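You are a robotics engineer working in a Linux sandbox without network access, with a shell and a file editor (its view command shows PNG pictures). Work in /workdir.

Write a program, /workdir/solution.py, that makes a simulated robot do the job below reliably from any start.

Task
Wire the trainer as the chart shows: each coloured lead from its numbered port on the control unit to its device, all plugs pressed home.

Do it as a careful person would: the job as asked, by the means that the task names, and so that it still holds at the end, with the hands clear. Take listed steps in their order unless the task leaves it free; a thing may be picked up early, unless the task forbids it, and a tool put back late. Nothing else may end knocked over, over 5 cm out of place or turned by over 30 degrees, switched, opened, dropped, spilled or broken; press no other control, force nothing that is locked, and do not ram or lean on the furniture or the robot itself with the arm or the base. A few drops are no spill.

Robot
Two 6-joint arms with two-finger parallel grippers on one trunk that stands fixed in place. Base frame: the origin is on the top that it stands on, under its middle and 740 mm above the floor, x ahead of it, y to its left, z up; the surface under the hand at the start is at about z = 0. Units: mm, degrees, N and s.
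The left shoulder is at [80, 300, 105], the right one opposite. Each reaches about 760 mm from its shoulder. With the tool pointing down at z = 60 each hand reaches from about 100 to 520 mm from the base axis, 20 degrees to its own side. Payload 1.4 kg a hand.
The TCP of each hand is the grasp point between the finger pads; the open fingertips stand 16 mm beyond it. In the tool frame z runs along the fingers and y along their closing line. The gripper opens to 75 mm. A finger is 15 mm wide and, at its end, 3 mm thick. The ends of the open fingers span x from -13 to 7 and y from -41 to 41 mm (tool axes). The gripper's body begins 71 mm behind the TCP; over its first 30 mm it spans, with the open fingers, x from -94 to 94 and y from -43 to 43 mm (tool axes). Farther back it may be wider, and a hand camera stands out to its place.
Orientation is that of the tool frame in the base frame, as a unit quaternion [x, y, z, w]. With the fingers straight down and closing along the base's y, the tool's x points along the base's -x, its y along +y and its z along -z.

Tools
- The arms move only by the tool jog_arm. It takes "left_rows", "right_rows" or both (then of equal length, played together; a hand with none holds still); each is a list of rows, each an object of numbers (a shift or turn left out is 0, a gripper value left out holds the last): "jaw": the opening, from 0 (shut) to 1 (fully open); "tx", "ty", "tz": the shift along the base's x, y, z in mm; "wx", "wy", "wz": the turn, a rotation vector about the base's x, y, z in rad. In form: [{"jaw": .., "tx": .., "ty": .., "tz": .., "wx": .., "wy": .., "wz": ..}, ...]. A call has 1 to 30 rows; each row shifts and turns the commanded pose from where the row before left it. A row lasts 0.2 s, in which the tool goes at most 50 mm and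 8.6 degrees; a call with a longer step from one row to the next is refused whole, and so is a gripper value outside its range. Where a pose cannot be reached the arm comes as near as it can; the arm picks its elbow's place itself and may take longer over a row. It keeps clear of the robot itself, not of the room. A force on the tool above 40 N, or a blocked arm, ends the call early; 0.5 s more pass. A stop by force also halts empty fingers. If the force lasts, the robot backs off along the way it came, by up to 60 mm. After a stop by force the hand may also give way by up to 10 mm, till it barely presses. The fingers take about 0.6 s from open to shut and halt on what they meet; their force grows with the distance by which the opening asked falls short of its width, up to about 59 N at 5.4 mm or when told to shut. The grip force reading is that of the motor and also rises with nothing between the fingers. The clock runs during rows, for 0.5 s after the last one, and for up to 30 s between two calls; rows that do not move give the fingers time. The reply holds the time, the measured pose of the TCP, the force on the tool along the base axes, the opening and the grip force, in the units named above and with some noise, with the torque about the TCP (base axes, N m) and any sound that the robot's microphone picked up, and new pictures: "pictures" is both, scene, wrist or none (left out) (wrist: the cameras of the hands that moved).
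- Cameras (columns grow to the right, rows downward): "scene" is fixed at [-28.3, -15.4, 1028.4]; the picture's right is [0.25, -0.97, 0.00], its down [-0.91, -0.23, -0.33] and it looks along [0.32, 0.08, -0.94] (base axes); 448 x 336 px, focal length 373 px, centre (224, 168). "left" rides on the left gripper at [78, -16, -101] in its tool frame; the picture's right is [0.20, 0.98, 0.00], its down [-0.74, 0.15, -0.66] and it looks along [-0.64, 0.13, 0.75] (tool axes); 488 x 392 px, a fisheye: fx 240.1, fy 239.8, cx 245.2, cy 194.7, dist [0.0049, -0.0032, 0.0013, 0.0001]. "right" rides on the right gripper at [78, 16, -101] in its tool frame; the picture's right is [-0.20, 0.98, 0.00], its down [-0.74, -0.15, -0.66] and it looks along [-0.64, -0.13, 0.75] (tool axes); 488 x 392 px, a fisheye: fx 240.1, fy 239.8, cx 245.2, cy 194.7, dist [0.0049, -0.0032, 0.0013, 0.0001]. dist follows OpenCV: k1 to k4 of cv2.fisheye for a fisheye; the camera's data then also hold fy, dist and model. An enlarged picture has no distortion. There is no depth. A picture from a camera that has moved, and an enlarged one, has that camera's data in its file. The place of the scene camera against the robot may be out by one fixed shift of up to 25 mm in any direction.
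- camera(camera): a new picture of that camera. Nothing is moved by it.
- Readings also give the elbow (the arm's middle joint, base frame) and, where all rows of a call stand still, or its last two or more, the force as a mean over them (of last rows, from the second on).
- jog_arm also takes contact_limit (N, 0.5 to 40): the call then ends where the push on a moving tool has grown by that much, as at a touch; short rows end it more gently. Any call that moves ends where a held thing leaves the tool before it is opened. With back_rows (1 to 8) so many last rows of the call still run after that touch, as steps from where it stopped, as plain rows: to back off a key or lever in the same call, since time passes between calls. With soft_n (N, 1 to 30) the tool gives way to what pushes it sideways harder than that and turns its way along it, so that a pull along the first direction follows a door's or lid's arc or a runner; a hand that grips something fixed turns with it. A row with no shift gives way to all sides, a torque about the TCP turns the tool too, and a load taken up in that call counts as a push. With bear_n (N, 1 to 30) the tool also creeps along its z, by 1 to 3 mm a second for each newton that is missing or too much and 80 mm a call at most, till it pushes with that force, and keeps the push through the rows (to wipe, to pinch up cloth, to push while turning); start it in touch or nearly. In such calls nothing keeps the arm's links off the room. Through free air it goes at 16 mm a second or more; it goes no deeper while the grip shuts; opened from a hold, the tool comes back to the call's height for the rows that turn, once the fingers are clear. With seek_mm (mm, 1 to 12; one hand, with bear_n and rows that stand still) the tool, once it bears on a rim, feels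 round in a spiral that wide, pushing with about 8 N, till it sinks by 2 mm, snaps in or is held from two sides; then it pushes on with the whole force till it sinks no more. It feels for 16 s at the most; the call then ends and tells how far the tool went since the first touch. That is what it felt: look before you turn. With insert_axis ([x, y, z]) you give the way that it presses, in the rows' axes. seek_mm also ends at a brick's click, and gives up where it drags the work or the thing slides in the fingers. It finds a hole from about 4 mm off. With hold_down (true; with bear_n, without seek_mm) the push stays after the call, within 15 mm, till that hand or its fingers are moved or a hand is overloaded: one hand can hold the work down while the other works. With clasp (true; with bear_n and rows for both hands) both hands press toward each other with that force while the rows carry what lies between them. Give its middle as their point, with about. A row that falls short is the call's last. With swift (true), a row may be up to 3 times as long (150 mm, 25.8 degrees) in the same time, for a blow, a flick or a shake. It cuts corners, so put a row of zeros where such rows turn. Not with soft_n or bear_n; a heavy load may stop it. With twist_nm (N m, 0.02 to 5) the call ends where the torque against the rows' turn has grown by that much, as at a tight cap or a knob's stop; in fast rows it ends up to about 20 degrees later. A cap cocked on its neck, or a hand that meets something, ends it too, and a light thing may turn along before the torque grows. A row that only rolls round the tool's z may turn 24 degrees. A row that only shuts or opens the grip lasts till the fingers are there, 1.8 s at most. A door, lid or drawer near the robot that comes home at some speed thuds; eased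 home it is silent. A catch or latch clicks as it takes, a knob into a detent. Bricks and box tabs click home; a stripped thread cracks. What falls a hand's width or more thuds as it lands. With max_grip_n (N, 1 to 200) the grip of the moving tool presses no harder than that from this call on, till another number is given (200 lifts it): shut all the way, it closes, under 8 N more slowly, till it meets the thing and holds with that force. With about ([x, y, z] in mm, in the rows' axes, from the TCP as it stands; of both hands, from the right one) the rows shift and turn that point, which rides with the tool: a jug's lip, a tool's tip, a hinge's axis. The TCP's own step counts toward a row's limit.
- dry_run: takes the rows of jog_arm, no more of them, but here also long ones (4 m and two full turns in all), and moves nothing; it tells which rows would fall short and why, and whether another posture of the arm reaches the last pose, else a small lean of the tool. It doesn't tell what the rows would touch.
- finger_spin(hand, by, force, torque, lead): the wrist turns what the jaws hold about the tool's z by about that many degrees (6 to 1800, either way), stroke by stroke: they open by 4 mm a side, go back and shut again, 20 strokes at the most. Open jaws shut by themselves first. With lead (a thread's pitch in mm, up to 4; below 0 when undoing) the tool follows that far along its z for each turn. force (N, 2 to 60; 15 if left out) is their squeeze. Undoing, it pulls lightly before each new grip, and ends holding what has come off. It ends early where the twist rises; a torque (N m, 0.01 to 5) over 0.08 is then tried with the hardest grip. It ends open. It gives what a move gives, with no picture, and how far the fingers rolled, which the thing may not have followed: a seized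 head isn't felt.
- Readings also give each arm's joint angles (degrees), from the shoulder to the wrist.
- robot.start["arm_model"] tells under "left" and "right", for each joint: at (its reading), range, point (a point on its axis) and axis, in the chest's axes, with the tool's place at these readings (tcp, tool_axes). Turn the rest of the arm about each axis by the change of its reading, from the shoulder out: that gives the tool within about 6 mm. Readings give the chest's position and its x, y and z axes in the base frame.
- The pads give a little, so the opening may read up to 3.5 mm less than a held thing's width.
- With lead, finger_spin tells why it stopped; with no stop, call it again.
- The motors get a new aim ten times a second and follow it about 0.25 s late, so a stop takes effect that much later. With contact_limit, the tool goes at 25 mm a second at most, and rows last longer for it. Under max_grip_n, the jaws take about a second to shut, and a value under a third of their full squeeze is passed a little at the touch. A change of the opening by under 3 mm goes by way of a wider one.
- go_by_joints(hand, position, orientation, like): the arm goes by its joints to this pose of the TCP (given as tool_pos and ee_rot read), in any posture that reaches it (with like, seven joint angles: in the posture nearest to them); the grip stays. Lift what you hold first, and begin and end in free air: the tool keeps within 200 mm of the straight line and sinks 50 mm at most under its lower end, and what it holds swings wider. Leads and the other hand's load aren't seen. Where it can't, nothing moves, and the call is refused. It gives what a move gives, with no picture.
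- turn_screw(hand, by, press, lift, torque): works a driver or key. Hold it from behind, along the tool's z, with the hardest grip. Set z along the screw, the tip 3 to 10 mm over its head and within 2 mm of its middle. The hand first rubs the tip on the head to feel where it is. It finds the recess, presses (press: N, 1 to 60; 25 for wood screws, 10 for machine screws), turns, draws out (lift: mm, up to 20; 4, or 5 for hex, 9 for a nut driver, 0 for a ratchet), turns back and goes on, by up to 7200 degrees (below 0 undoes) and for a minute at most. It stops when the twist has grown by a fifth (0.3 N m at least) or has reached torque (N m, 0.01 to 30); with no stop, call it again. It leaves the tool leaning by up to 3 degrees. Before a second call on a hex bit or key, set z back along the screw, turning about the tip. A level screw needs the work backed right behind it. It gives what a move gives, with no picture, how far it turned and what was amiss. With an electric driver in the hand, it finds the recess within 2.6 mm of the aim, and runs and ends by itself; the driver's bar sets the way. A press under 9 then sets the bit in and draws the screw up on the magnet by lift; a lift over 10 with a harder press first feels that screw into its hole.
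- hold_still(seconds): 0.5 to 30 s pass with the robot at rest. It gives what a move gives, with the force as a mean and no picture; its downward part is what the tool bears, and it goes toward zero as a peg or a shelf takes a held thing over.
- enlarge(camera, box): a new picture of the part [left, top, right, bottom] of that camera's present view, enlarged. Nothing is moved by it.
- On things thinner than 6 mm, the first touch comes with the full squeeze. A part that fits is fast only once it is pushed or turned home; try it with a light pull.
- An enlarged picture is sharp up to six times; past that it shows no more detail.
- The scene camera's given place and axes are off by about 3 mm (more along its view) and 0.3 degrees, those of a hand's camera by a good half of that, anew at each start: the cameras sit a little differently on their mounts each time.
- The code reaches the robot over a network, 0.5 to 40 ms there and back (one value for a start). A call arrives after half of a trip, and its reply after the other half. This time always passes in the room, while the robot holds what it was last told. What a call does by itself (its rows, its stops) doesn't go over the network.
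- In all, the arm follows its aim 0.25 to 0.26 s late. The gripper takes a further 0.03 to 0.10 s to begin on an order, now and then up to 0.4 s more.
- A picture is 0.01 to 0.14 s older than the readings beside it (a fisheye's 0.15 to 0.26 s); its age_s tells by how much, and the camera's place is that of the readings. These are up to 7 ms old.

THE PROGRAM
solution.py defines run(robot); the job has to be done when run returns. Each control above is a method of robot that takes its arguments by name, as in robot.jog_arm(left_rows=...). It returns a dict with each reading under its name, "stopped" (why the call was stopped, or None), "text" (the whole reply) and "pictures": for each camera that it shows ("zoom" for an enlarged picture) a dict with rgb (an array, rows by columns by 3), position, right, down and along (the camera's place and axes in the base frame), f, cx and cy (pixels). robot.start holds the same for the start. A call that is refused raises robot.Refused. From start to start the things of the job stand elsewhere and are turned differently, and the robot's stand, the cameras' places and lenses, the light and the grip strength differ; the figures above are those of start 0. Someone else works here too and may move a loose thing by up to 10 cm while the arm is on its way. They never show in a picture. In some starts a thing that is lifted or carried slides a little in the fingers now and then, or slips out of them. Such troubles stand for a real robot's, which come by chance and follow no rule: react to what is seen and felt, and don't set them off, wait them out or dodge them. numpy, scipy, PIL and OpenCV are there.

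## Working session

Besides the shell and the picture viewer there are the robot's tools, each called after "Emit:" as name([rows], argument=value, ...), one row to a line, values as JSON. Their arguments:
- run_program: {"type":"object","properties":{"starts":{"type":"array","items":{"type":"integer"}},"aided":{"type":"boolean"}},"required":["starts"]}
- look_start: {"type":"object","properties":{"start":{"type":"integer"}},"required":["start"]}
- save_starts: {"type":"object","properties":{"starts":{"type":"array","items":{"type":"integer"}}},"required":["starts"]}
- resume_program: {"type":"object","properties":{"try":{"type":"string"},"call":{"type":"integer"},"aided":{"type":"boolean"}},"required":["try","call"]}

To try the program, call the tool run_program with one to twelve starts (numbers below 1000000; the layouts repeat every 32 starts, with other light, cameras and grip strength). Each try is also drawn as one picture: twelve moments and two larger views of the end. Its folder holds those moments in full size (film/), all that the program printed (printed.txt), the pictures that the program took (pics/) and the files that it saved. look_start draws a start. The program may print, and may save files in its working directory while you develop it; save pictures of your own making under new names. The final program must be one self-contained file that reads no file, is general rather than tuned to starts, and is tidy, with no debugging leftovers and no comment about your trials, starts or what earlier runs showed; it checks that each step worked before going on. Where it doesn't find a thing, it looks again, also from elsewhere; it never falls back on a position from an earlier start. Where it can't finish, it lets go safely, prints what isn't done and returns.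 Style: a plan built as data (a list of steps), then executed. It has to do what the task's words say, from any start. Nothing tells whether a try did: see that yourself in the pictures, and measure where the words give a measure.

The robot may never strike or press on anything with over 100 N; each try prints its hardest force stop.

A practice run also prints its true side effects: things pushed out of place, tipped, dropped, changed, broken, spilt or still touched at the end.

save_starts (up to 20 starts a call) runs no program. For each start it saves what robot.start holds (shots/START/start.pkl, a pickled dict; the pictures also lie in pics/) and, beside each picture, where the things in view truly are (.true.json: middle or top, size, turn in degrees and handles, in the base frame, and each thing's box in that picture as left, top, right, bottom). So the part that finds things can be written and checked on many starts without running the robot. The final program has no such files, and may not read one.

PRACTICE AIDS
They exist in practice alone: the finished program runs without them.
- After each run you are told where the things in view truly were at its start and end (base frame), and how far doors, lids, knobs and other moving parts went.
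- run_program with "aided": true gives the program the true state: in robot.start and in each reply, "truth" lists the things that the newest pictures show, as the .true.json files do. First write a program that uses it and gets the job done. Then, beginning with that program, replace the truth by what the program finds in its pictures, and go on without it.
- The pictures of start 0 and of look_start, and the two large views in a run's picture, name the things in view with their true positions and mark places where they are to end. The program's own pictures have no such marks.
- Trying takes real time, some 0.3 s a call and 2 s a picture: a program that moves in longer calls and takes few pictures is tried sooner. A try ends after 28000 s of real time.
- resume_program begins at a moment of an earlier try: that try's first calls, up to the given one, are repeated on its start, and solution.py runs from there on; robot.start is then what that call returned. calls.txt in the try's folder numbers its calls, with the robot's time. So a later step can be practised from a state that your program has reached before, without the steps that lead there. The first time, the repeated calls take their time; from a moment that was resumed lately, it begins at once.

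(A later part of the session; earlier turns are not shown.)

```bash
cd /workdir; wc -l src/*; cat src/g_plan.py
```

```text
  151 src/a_base.py
  124 src/b_face.py
  125 src/c_arm.py
  144 src/d_plug.py
  146 src/e_hand.py
  328 src/f_work.py
  317 src/g_plan.py
  101 src/g_view.py
  195 src/h_run.py
 1631 total


# ---------------------------------------------------------------- planning

# The two ends of a lead follow each other, the left one first. A place is x, y and heading of a plug.
ENDS = [(colour, socket) for colour, *sockets in CHART for socket in sorted(sockets, key=SOCKET_Y.get, reverse=True)]
HOME_PLACES = np.array([(HOME_DEPTH - TIP[0], SOCKET_Y[socket], 0) for _, socket in ENDS])
SPOTS = np.array([(x, y, 0.0) for x in range(-230, -70, 25) for y in range(-380, 401, 20)])
HERE, HOME = len(SPOTS), len(SPOTS) + 1
CABLE_LENGTH, CABLE_POINTS, NARROWEST, WIDEST = 380.0, 30, 70.0, 300.0
MAP_CORNER, MAP_SIZE, CELL = np.array([-400.0, -465.0]), np.array([392, 930]), 3
DOUBT = 7.0  # By how much more a plug or cable may be off when it is only foreseen.

# Costs, where a plain move costs 1.
SWITCHING, HALF_WIRED, COVERING, COVERED, CLEARING, HOOKED, BURYING = 0.6, 2.5, 1.0, 3.0, 3.5, 9.0, 10.0

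# `under[a, b]` tells that lead a passes under lead b, and `links[a, b]` is the sum of the signs of those
# crossings. Carrying a plug of a cannot change that sum. If both sums are not 0, the leads are hooked.
Layout = collections.namedtuple("Layout", "places loose cables under links")
Step = collections.namedtuple("Step", "action hand end hold target outcome")
Way = collections.namedtuple("Way", "end hand hold heading take lay")
Draft = collections.namedtuple("Draft", "score paid lies under links bother steps")

# For each order of wiring: whether lead a comes before lead b.
ORDERS = np.array([np.less.outer(ranks, ranks) for ranks in itertools.permutations(range(len(CHART)))], np.float32)


def backward(places):
    """The ways in which the cables leave plugs at these places."""
    return -np.stack([np.cos(np.radians(places[..., 2])), np.sin(np.radians(places[..., 2]))], -1)


def spines(places):
    """Points along the middle of plugs at these places."""
    return places[..., None, :2] + backward(places)[..., None, :] * np.array([[-10], [4], [18]])


def cable_course(a, b):
    """Where cables are expected to lie between plugs at the places a and b."""
    ways = backward(a), backward(b)
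    boots = [end[:, :2] + 26 * way for end, way in zip((a, b), ways)]
    gap = np.linalg.norm(boots[1] - boots[0], axis=1, keepdims=True)
    slack = 0.6 * np.sqrt(np.maximum(CABLE_LENGTH ** 2 - gap ** 2, 0))
    inward = 0.36 * np.clip((gap - 90) / 150, 0, 1) * (boots[1] - boots[0])
    inward[:, 1] += 0.8 * np.maximum(100 - abs(a[:, 1] - b[:, 1]), 0)
    t = np.linspace(0, 1, CABLE_POINTS - 2)[:, None, None]
    curve = ((1 - t) ** 3 * boots[0] + 3 * (1 - t) ** 2 * t * (boots[0] + slack * ways[0] + inward)
             + 3 * (1 - t) * t ** 2 * (boots[1] + slack * ways[1] - inward) + t ** 3 * boots[1])
    return np.concatenate([a[None, :, :2], curve, b[None, :, :2]]).swapaxes(0, 1)


def crossings(course, other):
    """For each pair of segments of two courses: 1 if the other crosses to the left, -1 if to the right, else 0."""
    def passing(line, points):
        offsets, way = points[..., None, :, :] - line[..., :-1, None, :], np.diff(line, axis=-2)
        return np.diff((way[..., :1] * offsets[..., 1] > way[..., 1:] * offsets[..., 0]).astype(np.int8))
    return passing(course, other) * abs(passing(other, course)).swapaxes(-1, -2)


def cells(points):
    """Where these points are in a map of distances."""
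    index = np.clip((points[..., :2] - MAP_CORNER) // CELL, 0, MAP_SIZE // CELL - 1).astype(np.int32)
    return index[..., 1] * (MAP_SIZE[0] // CELL) + index[..., 0]


def distances_to(*courses):
    """A map of the table that tells how far the nearest of these courses is."""
    image = np.ones(MAP_SIZE[::-1] // CELL, np.uint8)
    cv2.polylines(image, [((course - MAP_CORNER) // CELL).astype(np.int32) for course in courses], False, 0)
    return CELL * cv2.distanceTransform(image, cv2.DIST_L2, 5).ravel()


def within(distance, reach):
    """Rises from 0 to 1 as a distance comes within reach."""
    return expit((reach - distance) / 3)


class Shadow:
    """How a lead that lies so is in the way of others."""

    def __init__(self, places, cable, doubt):
        self.to_cable, self.to_plugs = distances_to(cable) - doubt, distances_to(*spines(places)) - doubt

    def hinders(self, pinches, doubt=0, by_cable=3):
        """The cost of closing the fingers at these cells."""
        return np.maximum(4 * within(self.to_plugs[pinches], 26 + doubt),
                          by_cable * within(self.to_cable[pinches], 17 + doubt))

    def meets(self, cables, doubt):
        """How surely each cable, given by its cells, crosses this lead, and how surely it lies by a plug of it."""
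        return within(self.to_cable[cables].min(-1), 7 + doubt), within(self.to_plugs[cables].min(-1), 17 + doubt)


def shadows_of(layout):
    return [Shadow(layout.places[2 * k:2 * k + 2], cable, 0) for k, cable in enumerate(layout.cables)]


def hindrance(layout, end, hold):
    """For each lead, what it adds to the cost of taking a plug with this hold."""
    pinch = cells(layout.places[end, :2] - hold.along * backward(layout.places[end]))
    return np.array([(k != end // 2) * shadow.hinders(pinch, 0, 3 if hold.along or layout.under[end // 2, k] else 1.5)
                     for k, shadow in enumerate(shadows_of(layout))])


WIRED = np.array([distances_to(course) for course in cable_course(HOME_PLACES[::2], HOME_PLACES[1::2])])


class Lead:
    """All ways in which one lead may lie, with each plug on a spot, where it is now or in its socket."""

    def __init__(self, index, layout):
        ends = [2 * index, 2 * index + 1]
        self.places = np.array([np.vstack([SPOTS, layout.places[end], HOME_PLACES[end]]) for end in ends])
        (x, y), now = np.moveaxis(self.places[0, :, None, :2] - self.places[1, :, :2], -1, 0), HOME - layout.loose[ends]
        allowed = (np.hypot(x, y) < WIDEST) & (y >= NARROWEST)
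        allowed[tuple(now)] = True
        self.pairs = np.argwhere(allowed)
        self.now = (self.pairs == now).all(1).argmax()
        self.plugs, self.loose = self.places[[0, 1], self.pairs], self.pairs != HOME
        self.cables = cable_course(self.plugs[:, 0], self.plugs[:, 1])
        still = np.exp(-((self.plugs - self.plugs[self.now])[..., :2] ** 2).sum(2) / 120 ** 2)
        kept = still @ np.linspace((1, 0), (0, 1), CABLE_POINTS).T * self.loose.any(1, keepdims=True)
        self.cables += kept[..., None] * (layout.cables[index] - self.cables[self.now])
        self.cables[self.now] = layout.cables[index]
        self.cells, self.doubt = cells(self.cables), DOUBT * (np.arange(len(self.pairs)) != self.now)
        to_cable, to_plugs = WIRED[:, self.cells].min(2), WIRED[:, cells(spines(self.plugs))].min((2, 3))
        self.blocks = within(np.minimum(to_cable - 7, to_plugs - 17), DOUBT + self.doubt).T * self.loose.any(1)[:, None]
        self.blocks[:, index] = 0
        travel = abs(self.plugs - HOME_PLACES[ends])[..., 1]
        self.to_go = (1.2 * np.maximum(1, 0.5 + travel / 200) * self.loose).sum(1)

        # Carrying a plug far from its mate drags that along or, if it is plugged in, tugs at it.
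        mates, spread = self.plugs[:, ::-1, :2], np.hypot(x, y)[allowed][:, None]
        lowered = np.stack([behind(self.plugs[..., 0]), self.plugs[..., 1]], -1)
        tug = np.linalg.norm(lowered - mates, axis=-1) * self.loose
        self.strain = np.where(self.loose[:, ::-1], (np.maximum(spread - 230, 0) / 90) ** 2, 9 * (tug > WIDEST))
        self.strain += np.maximum(-365 - self.cables[..., 0].min(1, keepdims=True), 0) / 40
        self.dragged = cells(mates + unit(lowered - (60, 0) - mates) * 0.35 * np.maximum(spread - 170, 0)[..., None])
        self.shadow = functools.cache(lambda lie: Shadow(self.plugs[lie], self.cables[lie], self.doubt[lie]))

    def search(self, start, ways, arriving, most):
        """Finds the cheapest moves from one lie to all others, up to `most` of them.

        Gives the costs, and a function that tells the moves to a lie: each as its way and the pair that it ends in.
        """
        arrive = np.full((2, HOME + 1, HOME + 1), np.inf, np.float32)
        arrive[0, self.pairs[:, 0], self.pairs[:, 1]], arrive[1, self.pairs[:, 1], self.pairs[:, 0]] = arriving.T
        tables = [np.full(arrive.shape[1:], np.inf, np.float32)]
        tables[0][tuple(self.pairs[start])] = 0
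        for _ in range(most):
            tables.append(tables[-1].copy())
            for way in ways:
                before, after = (table.T if way.end % 2 else table for table in tables[-2:])
                np.minimum(after, (before + way.take[:, None]).min(0) + way.lay[:, None] + arrive[way.end % 2], out=after)

        def moves_to(lie):
            pair, moves = self.pairs[lie].copy(), []
            for after, before in itertools.pairwise(tables[::-1]):
                if after[tuple(pair)] < before[tuple(pair)]:
                    costs = np.array([(before[pair[0]] if way.end % 2 else before[:, pair[1]])
                                      + way.take + way.lay[pair[way.end % 2]]
                                      + arrive[way.end % 2][tuple(np.roll(pair, way.end % 2))] for way in ways])
                    choice, source = np.unravel_index(costs.argmin(), costs.shape)
                    moves.insert(0, (ways[choice], pair.copy()))
                    pair[ways[choice].end % 2] = source
            return moves
        return tables[-1][tuple(self.pairs.T)], moves_to


class Planner:
    """A beam search for the order in which leads are laid aside and wired, so that none is buried or tangled."""

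    def __init__(self, hands, layout, setbacks, detours, busy):
        """`detours` are the ends laid down since one was plugged in, each with where it came from."""
        self.hands, self.layout, self.setbacks, self.detours, self.busy = hands, layout, setbacks, detours, busy
        self.haste = 1 + 0.2 * max(len(detours) - 12, 0)
        self.leads = [Lead(index, layout) for index in range(len(CHART))]
        self.ways = [list(self.ways_for(end)) for end in range(len(ENDS))]

    def ways_for(self, end):
        """The hands and holds that move a plug, with the costs of taking and of laying it at each of its places.

        Holds other than the working one only take it where it is now and lay it nearby, to turn it or to free it.
        """
        places, here = self.leads[end // 2].places[end % 2], self.layout.places[end].round().tolist()
        unwelcome = np.maximum(-155 - places[:, 0], 0) / 75 + sum(
            within(np.linalg.norm(places[:, :2] - left, axis=1), 40) for its, left in self.detours if its == end)
        prices = {(hand, hold): self.haste + 0.6 * (hold != WORK_HOLD) + self.setbacks[end, hand.side, hold.along]
                  + (hold.yaw != 0) for hand in self.hands for hold in HOLDS
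                  if self.layout.loose[end] and hand.can_take(*here, hold)}
        for hand in self.hands:
            stretch = np.maximum(-(places[:, 1] + hand.trainer[1, 3]) * hand.sign, 0) / 600
            reach = np.where([hand.can_take(x - 10, y, 0) for x, y, _ in SPOTS.tolist()], 0, np.inf)
            take = np.r_[reach + self.haste, prices.get((hand, WORK_HOLD), np.inf), np.inf]
            lay = np.r_[reach, np.inf, 0 if hand.can_plug_in(ENDS[end][1]) else np.inf]
            yield Way(end, hand, WORK_HOLD, 0, take + stretch, lay + stretch + unwelcome)
        totals = {key: price + hindrance(self.layout, end, key[1]).sum() for key, price in prices.items()}
        plain = min(totals.get((hand, WORK_HOLD), np.inf) for hand in self.hands)
        for hand, hold in [key for key in sorted(totals, key=totals.get) if totals[key] < plain - 0.7][:3]:
            for heading in (-100, 100) if hold.yaw else (0,):
                turning = abs(wrapped(heading + hold.yaw) - wrapped(here[2] + hold.yaw))
                near = [turning < 150 and np.hypot(x - here[0], y - here[1]) < 130 and hand.can_take(x, y, heading, hold)
                        and any(other.can_take(x, y, heading) for other in self.hands) for x, y, _ in SPOTS.tolist()]
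                take = np.where(np.arange(HOME + 1) == HERE, prices[hand, hold], np.inf)
                yield Way(end, hand, hold, heading, take, np.where(near + [False] * 2, unwelcome, np.inf))

    def options(self, draft, mine, shadows):
        """Searches the moves of one lead while the others lie still. A covered lead is moved only once.

        A plug is not laid where it was, nor far behind that, since its cable would curl.
        """
        lead, spot, covered = self.leads[mine], np.arange(HOME + 1) < HERE, draft.under[mine].any()
        ways, arriving = [], lead.strain.copy()
        for way in self.ways[2 * mine] + self.ways[2 * mine + 1]:
            places = lead.places[way.end % 2]
            pinches = cells(places[:, :2] - way.hold.along * backward(places))
            take = sum(shadow.hinders(pinches, DOUBT * spot, 3 if way.hold.along or draft.under[mine, k] else 1.5)
                       for k, shadow in shadows.items())
            back, aside, _ = (lead.plugs[draft.lies[mine], way.end % 2] - places).T
            lay = np.maximum(back - (0 if covered else 40 + 0.4 * abs(aside)), 0) / 40
            lay += 2 * within(np.hypot(back, aside), 40) * (way.hold == WORK_HOLD)
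            lay += sum(shadow.hinders(cells(places), DOUBT) + 0.1 * shadow.hinders(cells(places), 3 * DOUBT)
                       for shadow in shadows.values())
            ways.append(way._replace(take=np.float32(way.take + take), lay=np.float32(way.lay + lay * spot)))
        for shadow in shadows.values():
            worse = shadow.hinders(lead.dragged) - shadow.hinders(lead.cells[:, [-1, 0]])
            arriving += 0.6 * np.maximum(worse, 0) * lead.loose[:, ::-1]
        return lead.search(draft.lies[mine], ways, arriving, 1 if covered else 7)

    def outlook(self, lies, bother):
        """About what is left to pay for these lies. `bother[a, b]` tells how surely lead b hinders moving lead a."""
        count = len(bother)
        loose, blocks = (np.stack([np.broadcast_to(getattr(lead, name)[lie], (count, size))
                                   for lead, lie in zip(self.leads, lies)], 1) for name, size in (("loose", 2), ("blocks", 4)))
        bother = bother * loose.any(2)[..., None]
        waits = np.maximum(self.haste * CLEARING * bother, BURYING * blocks.swapaxes(1, 2))
        waits = np.float32(waits * loose.any(2)[..., None] * loose.any(2)[:, None])
        clearing = np.minimum(waits.transpose(2, 0, 1) @ ORDERS.transpose(2, 1, 0), self.haste * CLEARING).sum(0).min(1)
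        return (self.haste * sum(lead.to_go[lie] for lead, lie in zip(self.leads, lies)) + clearing
                + HOOKED / 2 * (bother * ~loose.all(2)[:, None]).sum((1, 2)))

    def grow(self, draft, mine):
        """The most promising drafts in which one more lead has been wired or laid elsewhere."""
        lead = self.leads[mine]
        shadows = {k: other.shadow(draft.lies[k]) for k, other in enumerate(self.leads) if k != mine}
        costs, moves_to = self.options(draft, mine, shadows)
        lies = np.flatnonzero((costs > 0) & (costs < np.inf))
        costs = draft.paid + costs[lies] + COVERED * draft.under[mine].sum()
        costs += SWITCHING * (not draft.steps and mine != self.busy)
        costs += HALF_WIRED * (lead.loose[lies].sum(1) == 1) * (not draft.under[mine].any())
        under, links, bother = (np.repeat(table[None], len(lies), 0) for table in (draft.under, draft.links, draft.bother))

        def signs(k, chosen):
            return crossings(lead.cables[lies[chosen]], self.leads[k].cables[draft.lies[k]]).sum(-1)
        for k, shadow in shadows.items():
            crossing, by_plugs = shadow.meets(lead.cells[lies], DOUBT)
            if draft.links[mine, k]:
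                crossed = signs(k, np.s_[:])
                links[:, k, mine] = draft.links[mine, k] + crossed.sum(1)
                crossing = (links[:, k, mine] != 0) | (abs(crossed).sum(1) > abs(draft.links[mine, k]))
            elif draft.under[mine, k]:
                under[:, mine, k] = crossing > 0.5
            under[:, k, mine] = crossing > 0.5
            hindered = shadow.hinders(lead.cells[lies][:, [0, -1]], 0, 1.5) * lead.loose[lies]
            bother[:, mine, k] = np.maximum(under[:, mine, k], hindered.max(1) / 4)
            bother[:, k, mine] = np.maximum(crossing, by_plugs)
            if k in self.unwired(draft):
                costs += bother[:, k, mine] * np.where(lead.loose[lies].all(1), COVERING, BURYING)
        hooks = HOOKED * abs(links * links.swapaxes(1, 2))
        costs += hooks[:, mine].sum(1) / 2
        after = [lies if k == mine else lie for k, lie in enumerate(draft.lies)]
        scores = costs + self.outlook(after, bother) + hooks.sum((1, 2)) / 2
        kinds = np.c_[lead.blocks[lies] > 0.5, lead.loose[lies]] @ 2 ** np.arange(len(CHART) + 2)
        order = scores.argsort()
        for n in {*order[np.sort(np.unique(kinds[order], return_index=True)[1])[:3]], *np.flatnonzero(kinds == 0)}:
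            for k in shadows:
                links[n, k, mine] = (draft.links[mine, k] + signs(k, n).sum()) * under[n, k, mine]
            places = np.vstack([other.plugs[lie] for other, lie in zip(self.leads, draft.lies)])
            steps = list(draft.steps)
            for way, pair in moves_to(lies[n]):
                places[2 * mine:2 * mine + 2] = lead.places[[0, 1], pair]
                steps.append(Step("plug in" if pair[way.end % 2] == HOME else "lay down", way.hand, way.end, way.hold,
                                  places[way.end] + (0, 0, way.heading), places.copy()))
            yield Draft(scores[n], costs[n], [lies[n] if k == mine else lie for k, lie in enumerate(draft.lies)],
                        under[n], links[n], bother[n], steps)

    def unwired(self, draft):
        return [k for k, lie in enumerate(draft.lies) if self.leads[k].loose[lie].any()]

    @staticmethod
    def best_of(drafts, count, greed=0.0):
        """The best drafts that differ from each other. No more than half of them end with the same lead."""
        chosen = []
        for draft in sorted(drafts, key=lambda draft: draft.score - greed * draft.paid):
            last, others = draft.steps[-1], [other.steps[-1] for other in chosen]
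            if (all(abs(last.outcome - other.outcome)[:, :2].max() > 45 for other in others)
                    and sum(last.end // 2 == other.end // 2 for other in others) < count / 2):
                chosen.append(draft)
        return chosen[:count]

    def plan(self, width=8):
        """Each round wires one more lead, after laying others elsewhere up to six times."""
        bother = np.maximum(self.layout.under, np.array([hindrance(self.layout, end, WORK_HOLD) * loose / 4 for end, loose
                                                         in enumerate(self.layout.loose)]).reshape(len(CHART), 2, -1).max(1))
        beam = [Draft(0.0, 0.0, [lead.now for lead in self.leads], self.layout.under, self.layout.links, bother, [])]
        while True:
            drafts, further, left = beam, [], len(self.unwired(beam[0]))
            for _ in range(7):
                grown = [longer for draft in drafts for k in self.unwired(draft)
                         if not draft.steps or draft.steps[-1].end // 2 != k or draft.under[k].any()
                         for longer in self.grow(draft, k)]
                further = self.best_of(further + [draft for draft in grown if len(self.unwired(draft)) < left], width)
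                limit = further[0].score + 1 if further else np.inf
                drafts = self.best_of([d for d in grown if len(self.unwired(d)) == left and d.score < limit], width, 0.4)
            if not further:
                return beam[0]
            beam = further
```

```bash
cd /workdir; cat src/g_view.py src/h_run.py; cat tools/dev.py; ls -la runs/041_start37 runs/041_start37/pics | tail -n 20
```

```text
# ---------------------------------------------------------------- following the cables

MAP_GRID = np.stack(np.meshgrid(*map(np.arange, MAP_CORNER, MAP_CORNER + MAP_SIZE), [2.0]), -1)[:, :, 0]
PACE, BENDS = 5.0, np.linspace(-24, 24, 9)
BOOT_TINT = 0.4  # A black boot has no colour: it lies on top unless the other lead shows more than this.


def follow(tint, start, goal):
    """A cable's course over a map of its colour between two places: a beam search that bridges hidden stretches."""
    courses, scores, finished = start[None, None], np.zeros(1), []
    for left in np.arange(CABLE_LENGTH + 25, 0, -PACE):
        tips = np.repeat(courses[:, -1], len(BENDS), 0)
        tips[:, 2] += np.tile(BENDS, len(courses))
        tips[:, :2] += PACE * backward(tips)
        scores = (scores[:, None] - (BENDS / 34) ** 2).ravel() - 0.3
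        scores += Picture.sample(tint, tips[None, :, :2] - MAP_CORNER + 0.5)[0]
        gaps = np.linalg.norm(tips[:, :2] - goal[:2], axis=1)
        order = np.argsort(0.2 * np.maximum(gaps - left, 0) - scores)
        cells = np.round(tips[order] / (4, 4, 15)) @ (1, 1e3, 1e6)
        kept = order[np.sort(np.unique(cells, return_index=True)[1])[:1200]]
        courses, scores = np.concatenate([courses[kept // len(BENDS)], tips[kept, None]], 1), scores[kept]
        if left < 130:
            totals = scores - 0.5 * gaps[kept] - abs(wrapped(tips[kept, 2] - goal[2] + 180)) / 30
            finished.append((totals.max(), courses[totals.argmax(), :, :2]))
    return max(finished, key=lambda entry: entry[0])[1]


class Overview:
    """The fixed camera, which tells how the cables run and which passes over which."""

    def __init__(self, robot, trainer, plugs):
        """Finds the camera's true pose from where it sees the plugs that the hands have found."""
        self.robot, self.lens = robot, Picture(robot.camera(camera="scene")["pictures"]["scene"])
        self.back = inverse(self.lens.reading) @ trainer
        blobs = {colour: cv2.GaussianBlur(likeness(self.lens, colour), (0, 0), 1.5) for colour in HUES}
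        for reach in (40, 6):
            shifts = np.stack(np.meshgrid(*[np.linspace(-reach, reach, 17)] * 3), -1).reshape(17, -1, 3)
            rated = []
            for yaw in np.linspace(-reach, reach, 9) / 10:
                seen = sum(self.lens.sample(blobs[ENDS[end][0]], self.pixels(carry(placed(yaw=yaw), pose[:3, 3]) + shifts))
                           for end, pose in plugs.items()) - (shifts ** 2).sum(2) / 2e4
                rated.append((seen.max(), placed(*shifts.reshape(-1, 3)[seen.argmax()], yaw)))
            self.back = self.back @ max(rated, key=lambda entry: entry[0])[1]

    def pixels(self, points, picture=None):
        return (picture or self.lens).project(carry(self.back, points))

    def enlarge(self, xs, ys):
        """An enlarged picture of the table between these bounds, or else the whole view."""
        corners = np.clip(self.pixels(list(itertools.product(xs, ys, [0]))), 0, self.lens.size)
        box = np.r_[corners.min(0), corners.max(0)].astype(int)
        if min(box[2:] - box[:2]) < 20:
            return Picture(self.robot.camera(camera="scene")["pictures"]["scene"], self.lens.balance)
        return Picture(self.robot.enlarge(camera="scene", box=box.tolist())["pictures"]["zoom"], self.lens.balance)

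    def boot_end(self, plug):
        """The place on the table's map at which a plug's cable is seen to begin."""
        eye, point = inverse(self.back)[:3, 3], carry(plug, (-BODY_LENGTH / 2 - BOOT_LENGTH, 0, 0))
        return np.r_[(eye + (point - eye) * (eye[2] - 2) / (eye[2] - point[2]))[:2], yaw_of(plug)]

    def courses(self, plugs):
        """Each cable's course from plug to plug, for the poses of all ends."""
        tints = np.zeros((len(CHART),) + MAP_GRID.shape[:2], np.float32)
        for y in (-310, 0, 310):
            picture = self.enlarge((-350, -10), (y - 150, y + 150))
            pixels = self.pixels(MAP_GRID, picture)
            shown = picture.shows(pixels) & (abs(MAP_GRID[..., 1] - y) < 156)
            tints[:, shown] = [picture.sample(likeness(picture, colour), pixels)[shown] for colour, *_ in CHART]
        return [np.vstack([a[:2, 3], follow(cv2.GaussianBlur(np.pad(tint[:-1, :-1], (0, 1)), (0, 0), 1.2),
                                            self.boot_end(a), self.boot_end(b)), b[:2, 3]])
                for tint, a, b in zip(tints, plugs[::2], plugs[1::2])]

    def layout(self, plugs, loose):
        """How the leads lie, for the poses of all ends."""
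        courses = self.courses(plugs)
        cables = [course[np.linspace(0, len(course) - 1, CABLE_POINTS).round().astype(int)] for course in courses]
        places = np.array([(*plug[:2, 3], yaw_of(plug)) for plug in plugs])
        return Layout(places, loose, cables, *self.layering(courses, loose))

    def layering(self, courses, loose):
        """Looks closely at each crossing that involves a loose lead, and gives a layout's `under` and `links`."""
        under, links, close_ups = np.zeros((len(CHART),) * 2, bool), np.zeros((len(CHART),) * 2, int), []
        for a, b in itertools.combinations(range(len(CHART)), 2):
            signs = crossings(courses[a], courses[b]) * loose.reshape(-1, 2)[[a, b]].any()
            for i, j in np.argwhere(signs):
                (start, end), (other_start, other_end) = courses[a][i:i + 2], courses[b][j:j + 2]
                share = np.linalg.solve(np.c_[end - start, other_start - other_end], other_start - start)[0]
                x, y = start + share * (end - start)
                spot = np.array([[(x + dx, y + dy, 2) for dx in (-1, 0, 1) for dy in (-1, 0, 1)]])
                picture = next((seen for seen in close_ups if seen.shows(self.pixels(spot, seen), 8).all()), None)
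                if picture is None:
                    picture = self.enlarge((x - 70, x + 70), (y - 70, y + 70))
                    close_ups.append(picture)
                tint_a, tint_b = (max(picture.sample(likeness(picture, CHART[k][0]), self.pixels(spot, picture)).mean(),
                                      BOOT_TINT * (not 1 < at < len(courses[k]) - 3)) for k, at in ((a, i), (b, j)))
                lower, upper, sign = (b, a, signs[i, j]) if tint_a > tint_b else (a, b, -signs[i, j])
                under[lower, upper] = True
                links[lower, upper] += sign
        return under, links


# ---------------------------------------------------------------- the job

# Poses of the left tool in the base frame: x, y, z, heading and tilt.
REST, PARK = (255, 290, 220, -25, 19), (230, 420, 250, 20, 32)
VIEWPOINTS = [(270, 150, 215, 0, 20), REST, (230, 150, 170, 0, 3), (290, 400, 180, 20, 8), (210, 230, 140, -50, -5)]
TABLE_VIEWS = [(235, 300, 150, 0, -4), (235, 200, 150, 0, -4), (230, 390, 150, 30, -4)]
MOST_PLANS, MOST_PRESSES = 60, 3


class Bench:
    """What is known of the leads, and the steps that change it."""

    def __init__(self, robot):
        self.robot, self.depths, self.plugs, self.layout, self.overview = robot, {}, {}, None, None
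        self.hands = [Worker(robot, side, self.depths) for side in ("left", "right")]
        self.setbacks, self.presses, self.detours, self.busy = collections.Counter(), collections.Counter(), [], None

    def find_trainer(self):
        for hand in self.hands:
            for viewpoint in TABLE_VIEWS:
                hand.view_from(viewpoint)
                if hand.centre_camera():
                    break
            for viewpoint in VIEWPOINTS:
                hand.view_from(viewpoint)
                if hand.find_trainer():
                    break
            else:
                raise Trouble(f"the {hand.side} camera does not find the trainer")
            hand.view_from(REST)

    def unplugged(self, colour):
        return [end for end, (its, socket) in enumerate(ENDS) if its == colour and socket not in self.depths]

    def sight_plugs(self, hands, colour, found):
        """Adds the loose plugs of one colour that these hands see to `found`, each with how well it is seen."""
        sightings = [(rating - apart(pose, hand.camera()) / 2500, pose, hand) for hand in hands for rating, pose
                     in lying_plugs(hand.pictures[0], hand.camera(), colour, span=(260, 520)) if pose[0, 3] < -14]
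        known = [self.plugs[end] for end in self.unplugged(colour) if end in self.plugs]
        for rating, pose, hand in sorted(sightings, key=lambda sighting: -sighting[0]):
            if rating < 0.3 or sum(share > 0.8 for _, share in found) >= len(self.unplugged(colour)):
                break
            if any(apart(pose, other) < 14 and share > 0.8 for other, share in found):
                continue
            same = [old for old in known if apart(old, pose) < 4 and abs(old[:3, 0] @ pose[:3, 0]) > 0.96]
            pose, share = (same[0], 0.85) if same and rating > 0.65 else hand.make_out(hand.close_up(pose), colour, pose)
            twins = [other for other in found if apart(pose, other[0]) < 14]
            if share > max([0.45] + [its for _, its in twins]) and pose[0, 3] < -12 and pose[2, 3] < 27:
                found[:] = [other for other in found if apart(pose, other[0]) >= 14] + [(pose, share)]

    def survey(self):
        """Finds the loose plugs and the cables, from more viewpoints while a plug is missing."""
        found = {colour: [] for colour in HUES}
        for viewpoint in [REST] + [other for other in VIEWPOINTS if other != REST]:
            missing = [colour for colour in HUES if sum(share > 0.65 for _, share in found[colour]) < len(self.unplugged(colour))]
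            if not missing:
                break
            for hand in self.hands:
                hand.view_from(viewpoint)
            hands = [hand for hand in self.hands if hand.look() or viewpoint == REST and hand.find_trainer()]
            for colour in missing:
                self.sight_plugs(hands, colour, found[colour])
        self.park()
        before, self.plugs = self.plugs, {}
        for colour in HUES:
            ends = self.unplugged(colour)
            poses = [pose for pose, _ in sorted(found[colour], key=lambda entry: -entry[1])[:len(ends)]]
            self.plugs.update(zip(ends, sorted(poses, key=lambda pose: -pose[1, 3])))
        for end, side, along in list(self.setbacks):
            if end not in self.plugs or end not in before or apart(before[end], self.plugs[end]) > 30:
                del self.setbacks[end, side, along]
        self.overview = self.overview or Overview(self.robot, self.hands[0].trainer, self.plugs)
        self.layout = self.overview.layout([self.plugs.get(end, in_socket(socket)) for end, (_, socket) in enumerate(ENDS)],
                                           np.isin(np.arange(len(ENDS)), list(self.plugs)))

    def park(self, but=None):
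        for hand in self.hands:
            if hand is not but:
                hand.view_from(PARK)

    def nearest_hand(self, y):
        return min(self.hands, key=lambda hand: abs(carry(hand.trainer, (0, y, 0))[1] - hand.pivots[0, 1]))

    def inspect(self):
        """Measures from above how deep each plug sits that was plugged in, and forgets those that have come out."""
        seen = dict.fromkeys(self.depths, -np.inf)
        for aside, y in itertools.product((0, 30), (228, 0, -228)):
            group = [(colour, socket) for colour, socket in ENDS
                     if abs(SOCKET_Y[socket] - y) < 100 and seen.get(socket, HOME_DEPTH) < SEATED_DEPTH]
            if group:
                hand = self.nearest_hand(y)
                self.park(but=hand)
                hand.view_from(REST)
                hand.go(tool_pose(-35 - aside, y + aside, 140, 0, 10), stride=35.0)
                hand.look()
                seen.update({socket: max(seen[socket], hand.depth_in(socket, colour)) for colour, socket in group})
        self.depths.clear()
        self.depths.update({socket: depth for socket, depth in seen.items() if depth > -5})
        for hand in self.hands:
            hand.sounds.clear()

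    def make_plan(self):
        pressing = [Step("press home", self.nearest_hand(SOCKET_Y[socket]), end, WORK_HOLD, HOME_PLACES[end], self.layout.places)
                    for end, (_, socket) in enumerate(ENDS)
                    if self.depths.get(socket, HOME_DEPTH) < SEATED_DEPTH and self.presses[socket] < MOST_PRESSES]
        return pressing or Planner(self.hands, self.layout, self.setbacks, self.detours, self.busy).plan().steps

    def press_again(self, step):
        hand, socket = step.hand, ENDS[step.end][1]
        plug = in_socket(socket, self.depths[socket])
        self.presses[socket] += 1
        hand.view_from(REST)
        hand.move(raised(plug @ grip(step.hold), HOVER), stride=35.0)
        hand.look()
        hand.grasp(plug, step.hold, rolled=True)
        try:
            hand.see_held()
            self.depths[socket] = hand.press_home(socket)
        finally:
            if hand.held is not None:
                hand.let_go()

    def move_plug(self, step):
        hand, (colour, socket), covered = step.hand, ENDS[step.end], self.layout.under[step.end // 2].any()
        hand.view_from(REST)
        plug, in_the_way, beside = hand.get_over(colour, self.plugs[step.end], step.hold)
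        if in_the_way and self.setbacks[step.end, hand.side, step.hold.along] < 4:
            for other in self.hands:
                self.setbacks[step.end, other.side, step.hold.along] += 2
            raise Trouble(f"another lead lies in the way of the {colour} plug")
        hand.grasp(upright(plug), step.hold, on_edge(plug), 3.0 * beside)
        try:
            hand.lift()
            if step.action == "lay down":
                self.detours += [(step.end, plug[:2, 3])]
                hand.lay(placed(*step.target[:2], BODY_HALF, step.target[2]), covered)
            else:
                hand.start_pin(socket, covered)
                self.depths[socket] = hand.press_home(socket)
                self.detours.clear()
        except Trouble:
            if hand.held is not None:
                hand.put_back(upright(plug))
            raise

    def as_foreseen(self, done, coming):
        """Whether the coming step goes on with the same lead, which is still free and lies as the plan expected."""
        off = np.linalg.norm((self.layout.places - done.outcome)[:, :2], axis=1)
        return (coming.end // 2 == done.end // 2 and not self.layout.under[coming.end // 2].any()
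                and np.delete(off, coming.end).max() < 16 and self.layout.loose[coming.end]
                and coming.hand.can_take(*self.layout.places[coming.end].round().tolist(), coming.hold)
                and hindrance(self.layout, coming.end, coming.hold).sum() < 0.5)

    def execute(self, plan):
        """Carries out a plan's steps in turn, till one fails or the leads lie otherwise than it expected."""
        actions = {"plug in": self.move_plug, "lay down": self.move_plug, "press home": self.press_again}
        for step, coming in itertools.zip_longest(plan, plan[1:]):
            try:
                actions[step.action](step)
            except Trouble as trouble:
                print(f"Trying anew: {trouble}.")
                self.setbacks[step.end, step.hand.side, step.hold.along] += 1
                coming = None
            self.busy = (coming or step).end // 2
            step.hand.view_from(REST)
            if (any("pop" in hand.sounds for hand in self.hands) or len(self.depths) == len(ENDS)
                    or self.depths.get(ENDS[step.end][1], HOME_DEPTH) < SEATED_DEPTH):
                self.inspect()
            self.survey()
            if coming is None or not self.as_foreseen(step, coming):
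                return

    def undone(self):
        return [f"{colour} lead in socket {socket}" for colour, socket in ENDS if self.depths.get(socket, 0) < SEATED_DEPTH]


def run(robot):
    bench = Bench(robot)
    try:
        bench.find_trainer()
        bench.survey()
        for _ in range(MOST_PLANS):
            plan = bench.make_plan()
            if not plan:
                break
            bench.execute(plan)
    except (Trouble, robot.Refused) as trouble:
        print(f"Stopped: {trouble}")
        for hand in bench.hands:
            if hand.held is not None:
                hand.let_go()
    bench.park()
    print("Not done: " + ", ".join(bench.undone()) if bench.undone() else "All leads are wired as the chart shows.")

# ---- development wrapper
import pickle, time, traceback
np.set_printoptions(precision=1,suppress=True,linewidth=200)
DEG=np.array([1,1,1,57.3,57.3,57.3])
LOG=open('log.txt','w'); T0=time.time(); NPIC=[0]
def log(*a): print(*a,file=LOG,flush=True)
def ypr(W): return Rotation.from_matrix(W[:3,:3]).as_euler('ZYX',degrees=True)
def ps(W): return None if W is None else f"({W[0,3]:.1f},{W[1,3]:.1f},{W[2,3]:.1f}|{yaw_of(W):.0f}"+(f" p{ypr(W)[1]:.0f} r{ypr(W)[2]:.0f})" if 5<abs(ypr(W)[1:]).max()<120 else ")")
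class Rec:
    def __init__(s,r): s.r=r; s.start=r.start; s.Refused=r.Refused; s.n=0; s.t=0; s.last=r.start
    def __getattr__(s,n):
        def f(**kw):
            r=getattr(s.r,n)(**kw); s.n+=1; s.t=r.get('time_s',s.t); NPIC[0]+=len(r.get('pictures') or {}); s.last=r
            if r.get('stopped'): log('   STOP',s.n,r['stopped'][:150])
            h=[l for l in r['text'].split('\n') if 'heard' in l]
            if h: log('   ',s.n,h)
            if 'out of reach' in r['text']: log('   SHORT',s.n,[l for l in r['text'].split('\n') if 'out of reach' in l][0][-110:],r['left_tool_pos'],r['right_tool_pos'])
            return r
        return f
SHOTS=[]; TILES=[]; CROPS=[]; STATES=[]
def flatten(o,pics,xs,ys):
    y,x=np.meshgrid(ys,xs); g=np.stack([x,y,0*x+2],-1); out=np.zeros(x.shape+(3,),np.float32)
    for p in pics:
        px=o.pixels(g,p); m=p.shows(px); out[m]=p.sample(p.rgb,px)[m]
    return out.clip(0,255).astype(np.uint8)[...,::-1].copy()
def grid(ims,n,f):
    rows=ims+[0*ims[0]]*(-len(ims)%n); cv2.imwrite(f,np.vstack([np.hstack(rows[k:k+n]) for k in range(0,len(rows),n)]))
def snap(o,label):
    im=flatten(o,TILES[:3],np.arange(60,-380,-1.5),np.arange(420,-420,-1.5)); cv2.putText(im,label,(4,14),0,0.45,(0,0,255),1,cv2.LINE_AA); SHOTS.append(im); TILES.clear()
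    grid(SHOTS,3,'steps.png')
def _top(o,picture,x,y,a,b,ta,tb):
    im=flatten(o,[picture],x+np.arange(20,-20,-.5),y+np.arange(20,-20,-.5)); im[39:41,39:41]=255
    cv2.putText(im,f'{len(SHOTS)}{CHART[a if ta>tb else b][0][0]} {abs(ta-tb):.1f}',(1,10),0,0.4,(0,0,0),1,cv2.LINE_AA); CROPS.append(im); grid(CROPS,20,'crossings.png')
_fp=fit_plug
def fit_plug(*a,**k):
    r=_fp(*a,**k); fit_plug.share=r[1]; return r
_ff=fit_face
def fit_face(*a,**k):
    r=_ff(*a,**k); fit_face.last=f'F{r[2]}/{r[3]:.2f}'; return r
def wrap(cls,name,after):
    f=getattr(cls,name)
    def g(self,*a,**k):
        r=f(self,*a,**k); after(self,r,*a,**k); return r
    setattr(cls,name,g)
wrap(Worker,'see_held',lambda s,W:log('    held',s.robot.n,'tip',carry(W,TIP),'ypr',ypr(W),'in hand',s.held[:3,3],f'{ypr(placed(0,0,0,0,145)@s.held)[1]:.1f} sh {fit_plug.share:.2f} w {s.opening}',fit_face.last))
wrap(Worker,'make_out',lambda s,W,p,c,g:log('    out',s.robot.n,s.side[0],c,ps(g),'->',ps(W[0]),f'{W[1]:.2f}'))
wrap(Worker,'set_jaws',lambda s,r,o:s.trainer is None or log('    jaws',s.robot.n,o,s.opening,ps(s.tool())))
wrap(Worker,'depth_in',lambda s,r,so,c:log('    depth',s.robot.n,s.side[0],so,c,f'{r:.1f}',fit_face.last))
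wrap(Worker,'others_in',lambda s,r,z,*a:r and log('    BESIDE' if z is BESIDE_BODY else '    IN THE WAY',s.robot.n))
wrap(Hand,'look',lambda s,r,*a,**k:r or log('    LOOK FAILED',s.robot.n,s.side,fit_face.last,ps(s.tool())))
wrap(Hand,'centre_camera',lambda s,r:log('  centre',s.robot.n,s.side,r,s.mount[:3,3]))
wrap(Hand,'find_trainer',lambda s,r:log('  trainer',s.robot.n,s.side,r,ps(s.trainer),fit_face.last))
def show(p): return f"{p.hand.side[0].upper()}:{ENDS[p.end][0][0]}"+(ENDS[p.end][1][:2] if p.action!='lay down' else f"{'lr'[p.end%2]}({p.target[0]:.0f},{p.target[1]:.0f},{p.target[2]:.0f})")+('!' if p.action=='press home' else '')+('' if p.hold==WORK_HOLD else str(tuple(p.hold)))
LAST=['start']
def _surveyed(b,r):
    h=b.hands[0]
    log('  survey',h.robot.n,' '.join(f"{ENDS[e][0][0]}{'lr'[e%2]}{ps(p)}" for e,p in b.plugs.items()),'| in',' '.join(f'{e}:{d:.1f}' for e,d in b.depths.items()))
    log('  layers',' '.join(f'{CHART[a][0][0]}<{CHART[c][0][0]}:{b.layout.links[a,c]}' for a,c in np.argwhere(b.layout.under)))
    STATES.append(dict(layout=tuple(b.layout),trainers=[(h.trainer,h.errors) for h in b.hands],setbacks=b.setbacks.copy(),detours=list(b.detours),busy=b.busy)); pickle.dump(STATES,open('states.pkl','wb'))
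    snap(b.overview,f'{len(SHOTS)} {LAST[0]}')
wrap(Bench,'survey',_surveyed)
wrap(Overview,'enlarge',lambda s,r,*a:TILES.append(r))
wrap(Bench,'make_plan',lambda b,r:log('PLAN',' '.join(map(show,r))))
def _logged(name):
    f=getattr(Bench,name)
    def g(b,step):
        r=step.hand.robot; LAST[0]=show(step); log('STEP',len(SHOTS),show(step),'call',r.n,'pic',NPIC[0],f't {r.t:.0f} real {time.time()-T0:.0f}')
        try: f(b,step)
        except Trouble as t: log('  TROUBLE',r.n,t); LAST[0]+=' FAIL'; raise
    setattr(Bench,name,g)
wrap(Planner,'plan',lambda s,r:log(f'  cost {r.paid:.1f}'))
_logged('move_plug'); _logged('press_again')
_gr=Worker.grasp
def _grasp(s,plug,hold,rolled,higher=0): log('    grasp',s.robot.n,'pic',NPIC[0],ps(plug@grip(hold))); _gr(s,plug,hold,rolled,higher)
Worker.grasp=_grasp
_ex=Bench.execute
def _execute(b,plan):
    if len(SHOTS)>34: raise Trouble('dev limit')
    _ex(b,plan)
Bench.execute=_execute
_run=run
def run(robot):
    r=Rec(robot)
    try: _run(r)
    except Exception: log(traceback.format_exc()); print(traceback.format_exc()[-100:])
    log('END calls',r.n,'t',r.t,'pics',NPIC[0],f'real {time.time()-T0:.0f}'); print('steps',len(SHOTS)-1,'pics',NPIC[0])
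-rw-r--r-- 1 agent agent    195 Jan  1  1970 119_zoom.json
-rw-r--r-- 1 agent agent 336398 Jan  1  1970 119_zoom.png
-rw-r--r-- 1 agent agent    272 Jan  1  1970 126_right.json
-rw-r--r-- 1 agent agent 280651 Jan  1  1970 126_right.png
-rw-r--r-- 1 agent agent    197 Jan  1  1970 127_zoom.json
-rw-r--r-- 1 agent agent 336227 Jan  1  1970 127_zoom.png
-rw-r--r-- 1 agent agent    196 Jan  1  1970 128_zoom.json
-rw-r--r-- 1 agent agent 325871 Jan  1  1970 128_zoom.png
-rw-r--r-- 1 agent agent    271 Jan  1  1970 137_left.json
-rw-r--r-- 1 agent agent 264678 Jan  1  1970 137_left.png
-rw-r--r-- 1 agent agent    195 Jan  1  1970 138_zoom.json
-rw-r--r-- 1 agent agent 338419 Jan  1  1970 138_zoom.png
-rw-r--r-- 1 agent agent    195 Jan  1  1970 139_zoom.json
-rw-r--r-- 1 agent agent 310717 Jan  1  1970 139_zoom.png
-rw-r--r-- 1 agent agent    269 Jan  1  1970 140_right.json
-rw-r--r-- 1 agent agent 278238 Jan  1  1970 140_right.png
-rw-r--r-- 1 agent agent    194 Jan  1  1970 141_zoom.json
-rw-r--r-- 1 agent agent 340940 Jan  1  1970 141_zoom.png
-rw-r--r-- 1 agent agent    194 Jan  1  1970 142_zoom.json
-rw-r--r-- 1 agent agent 326675 Jan  1  1970 142_zoom.png
```

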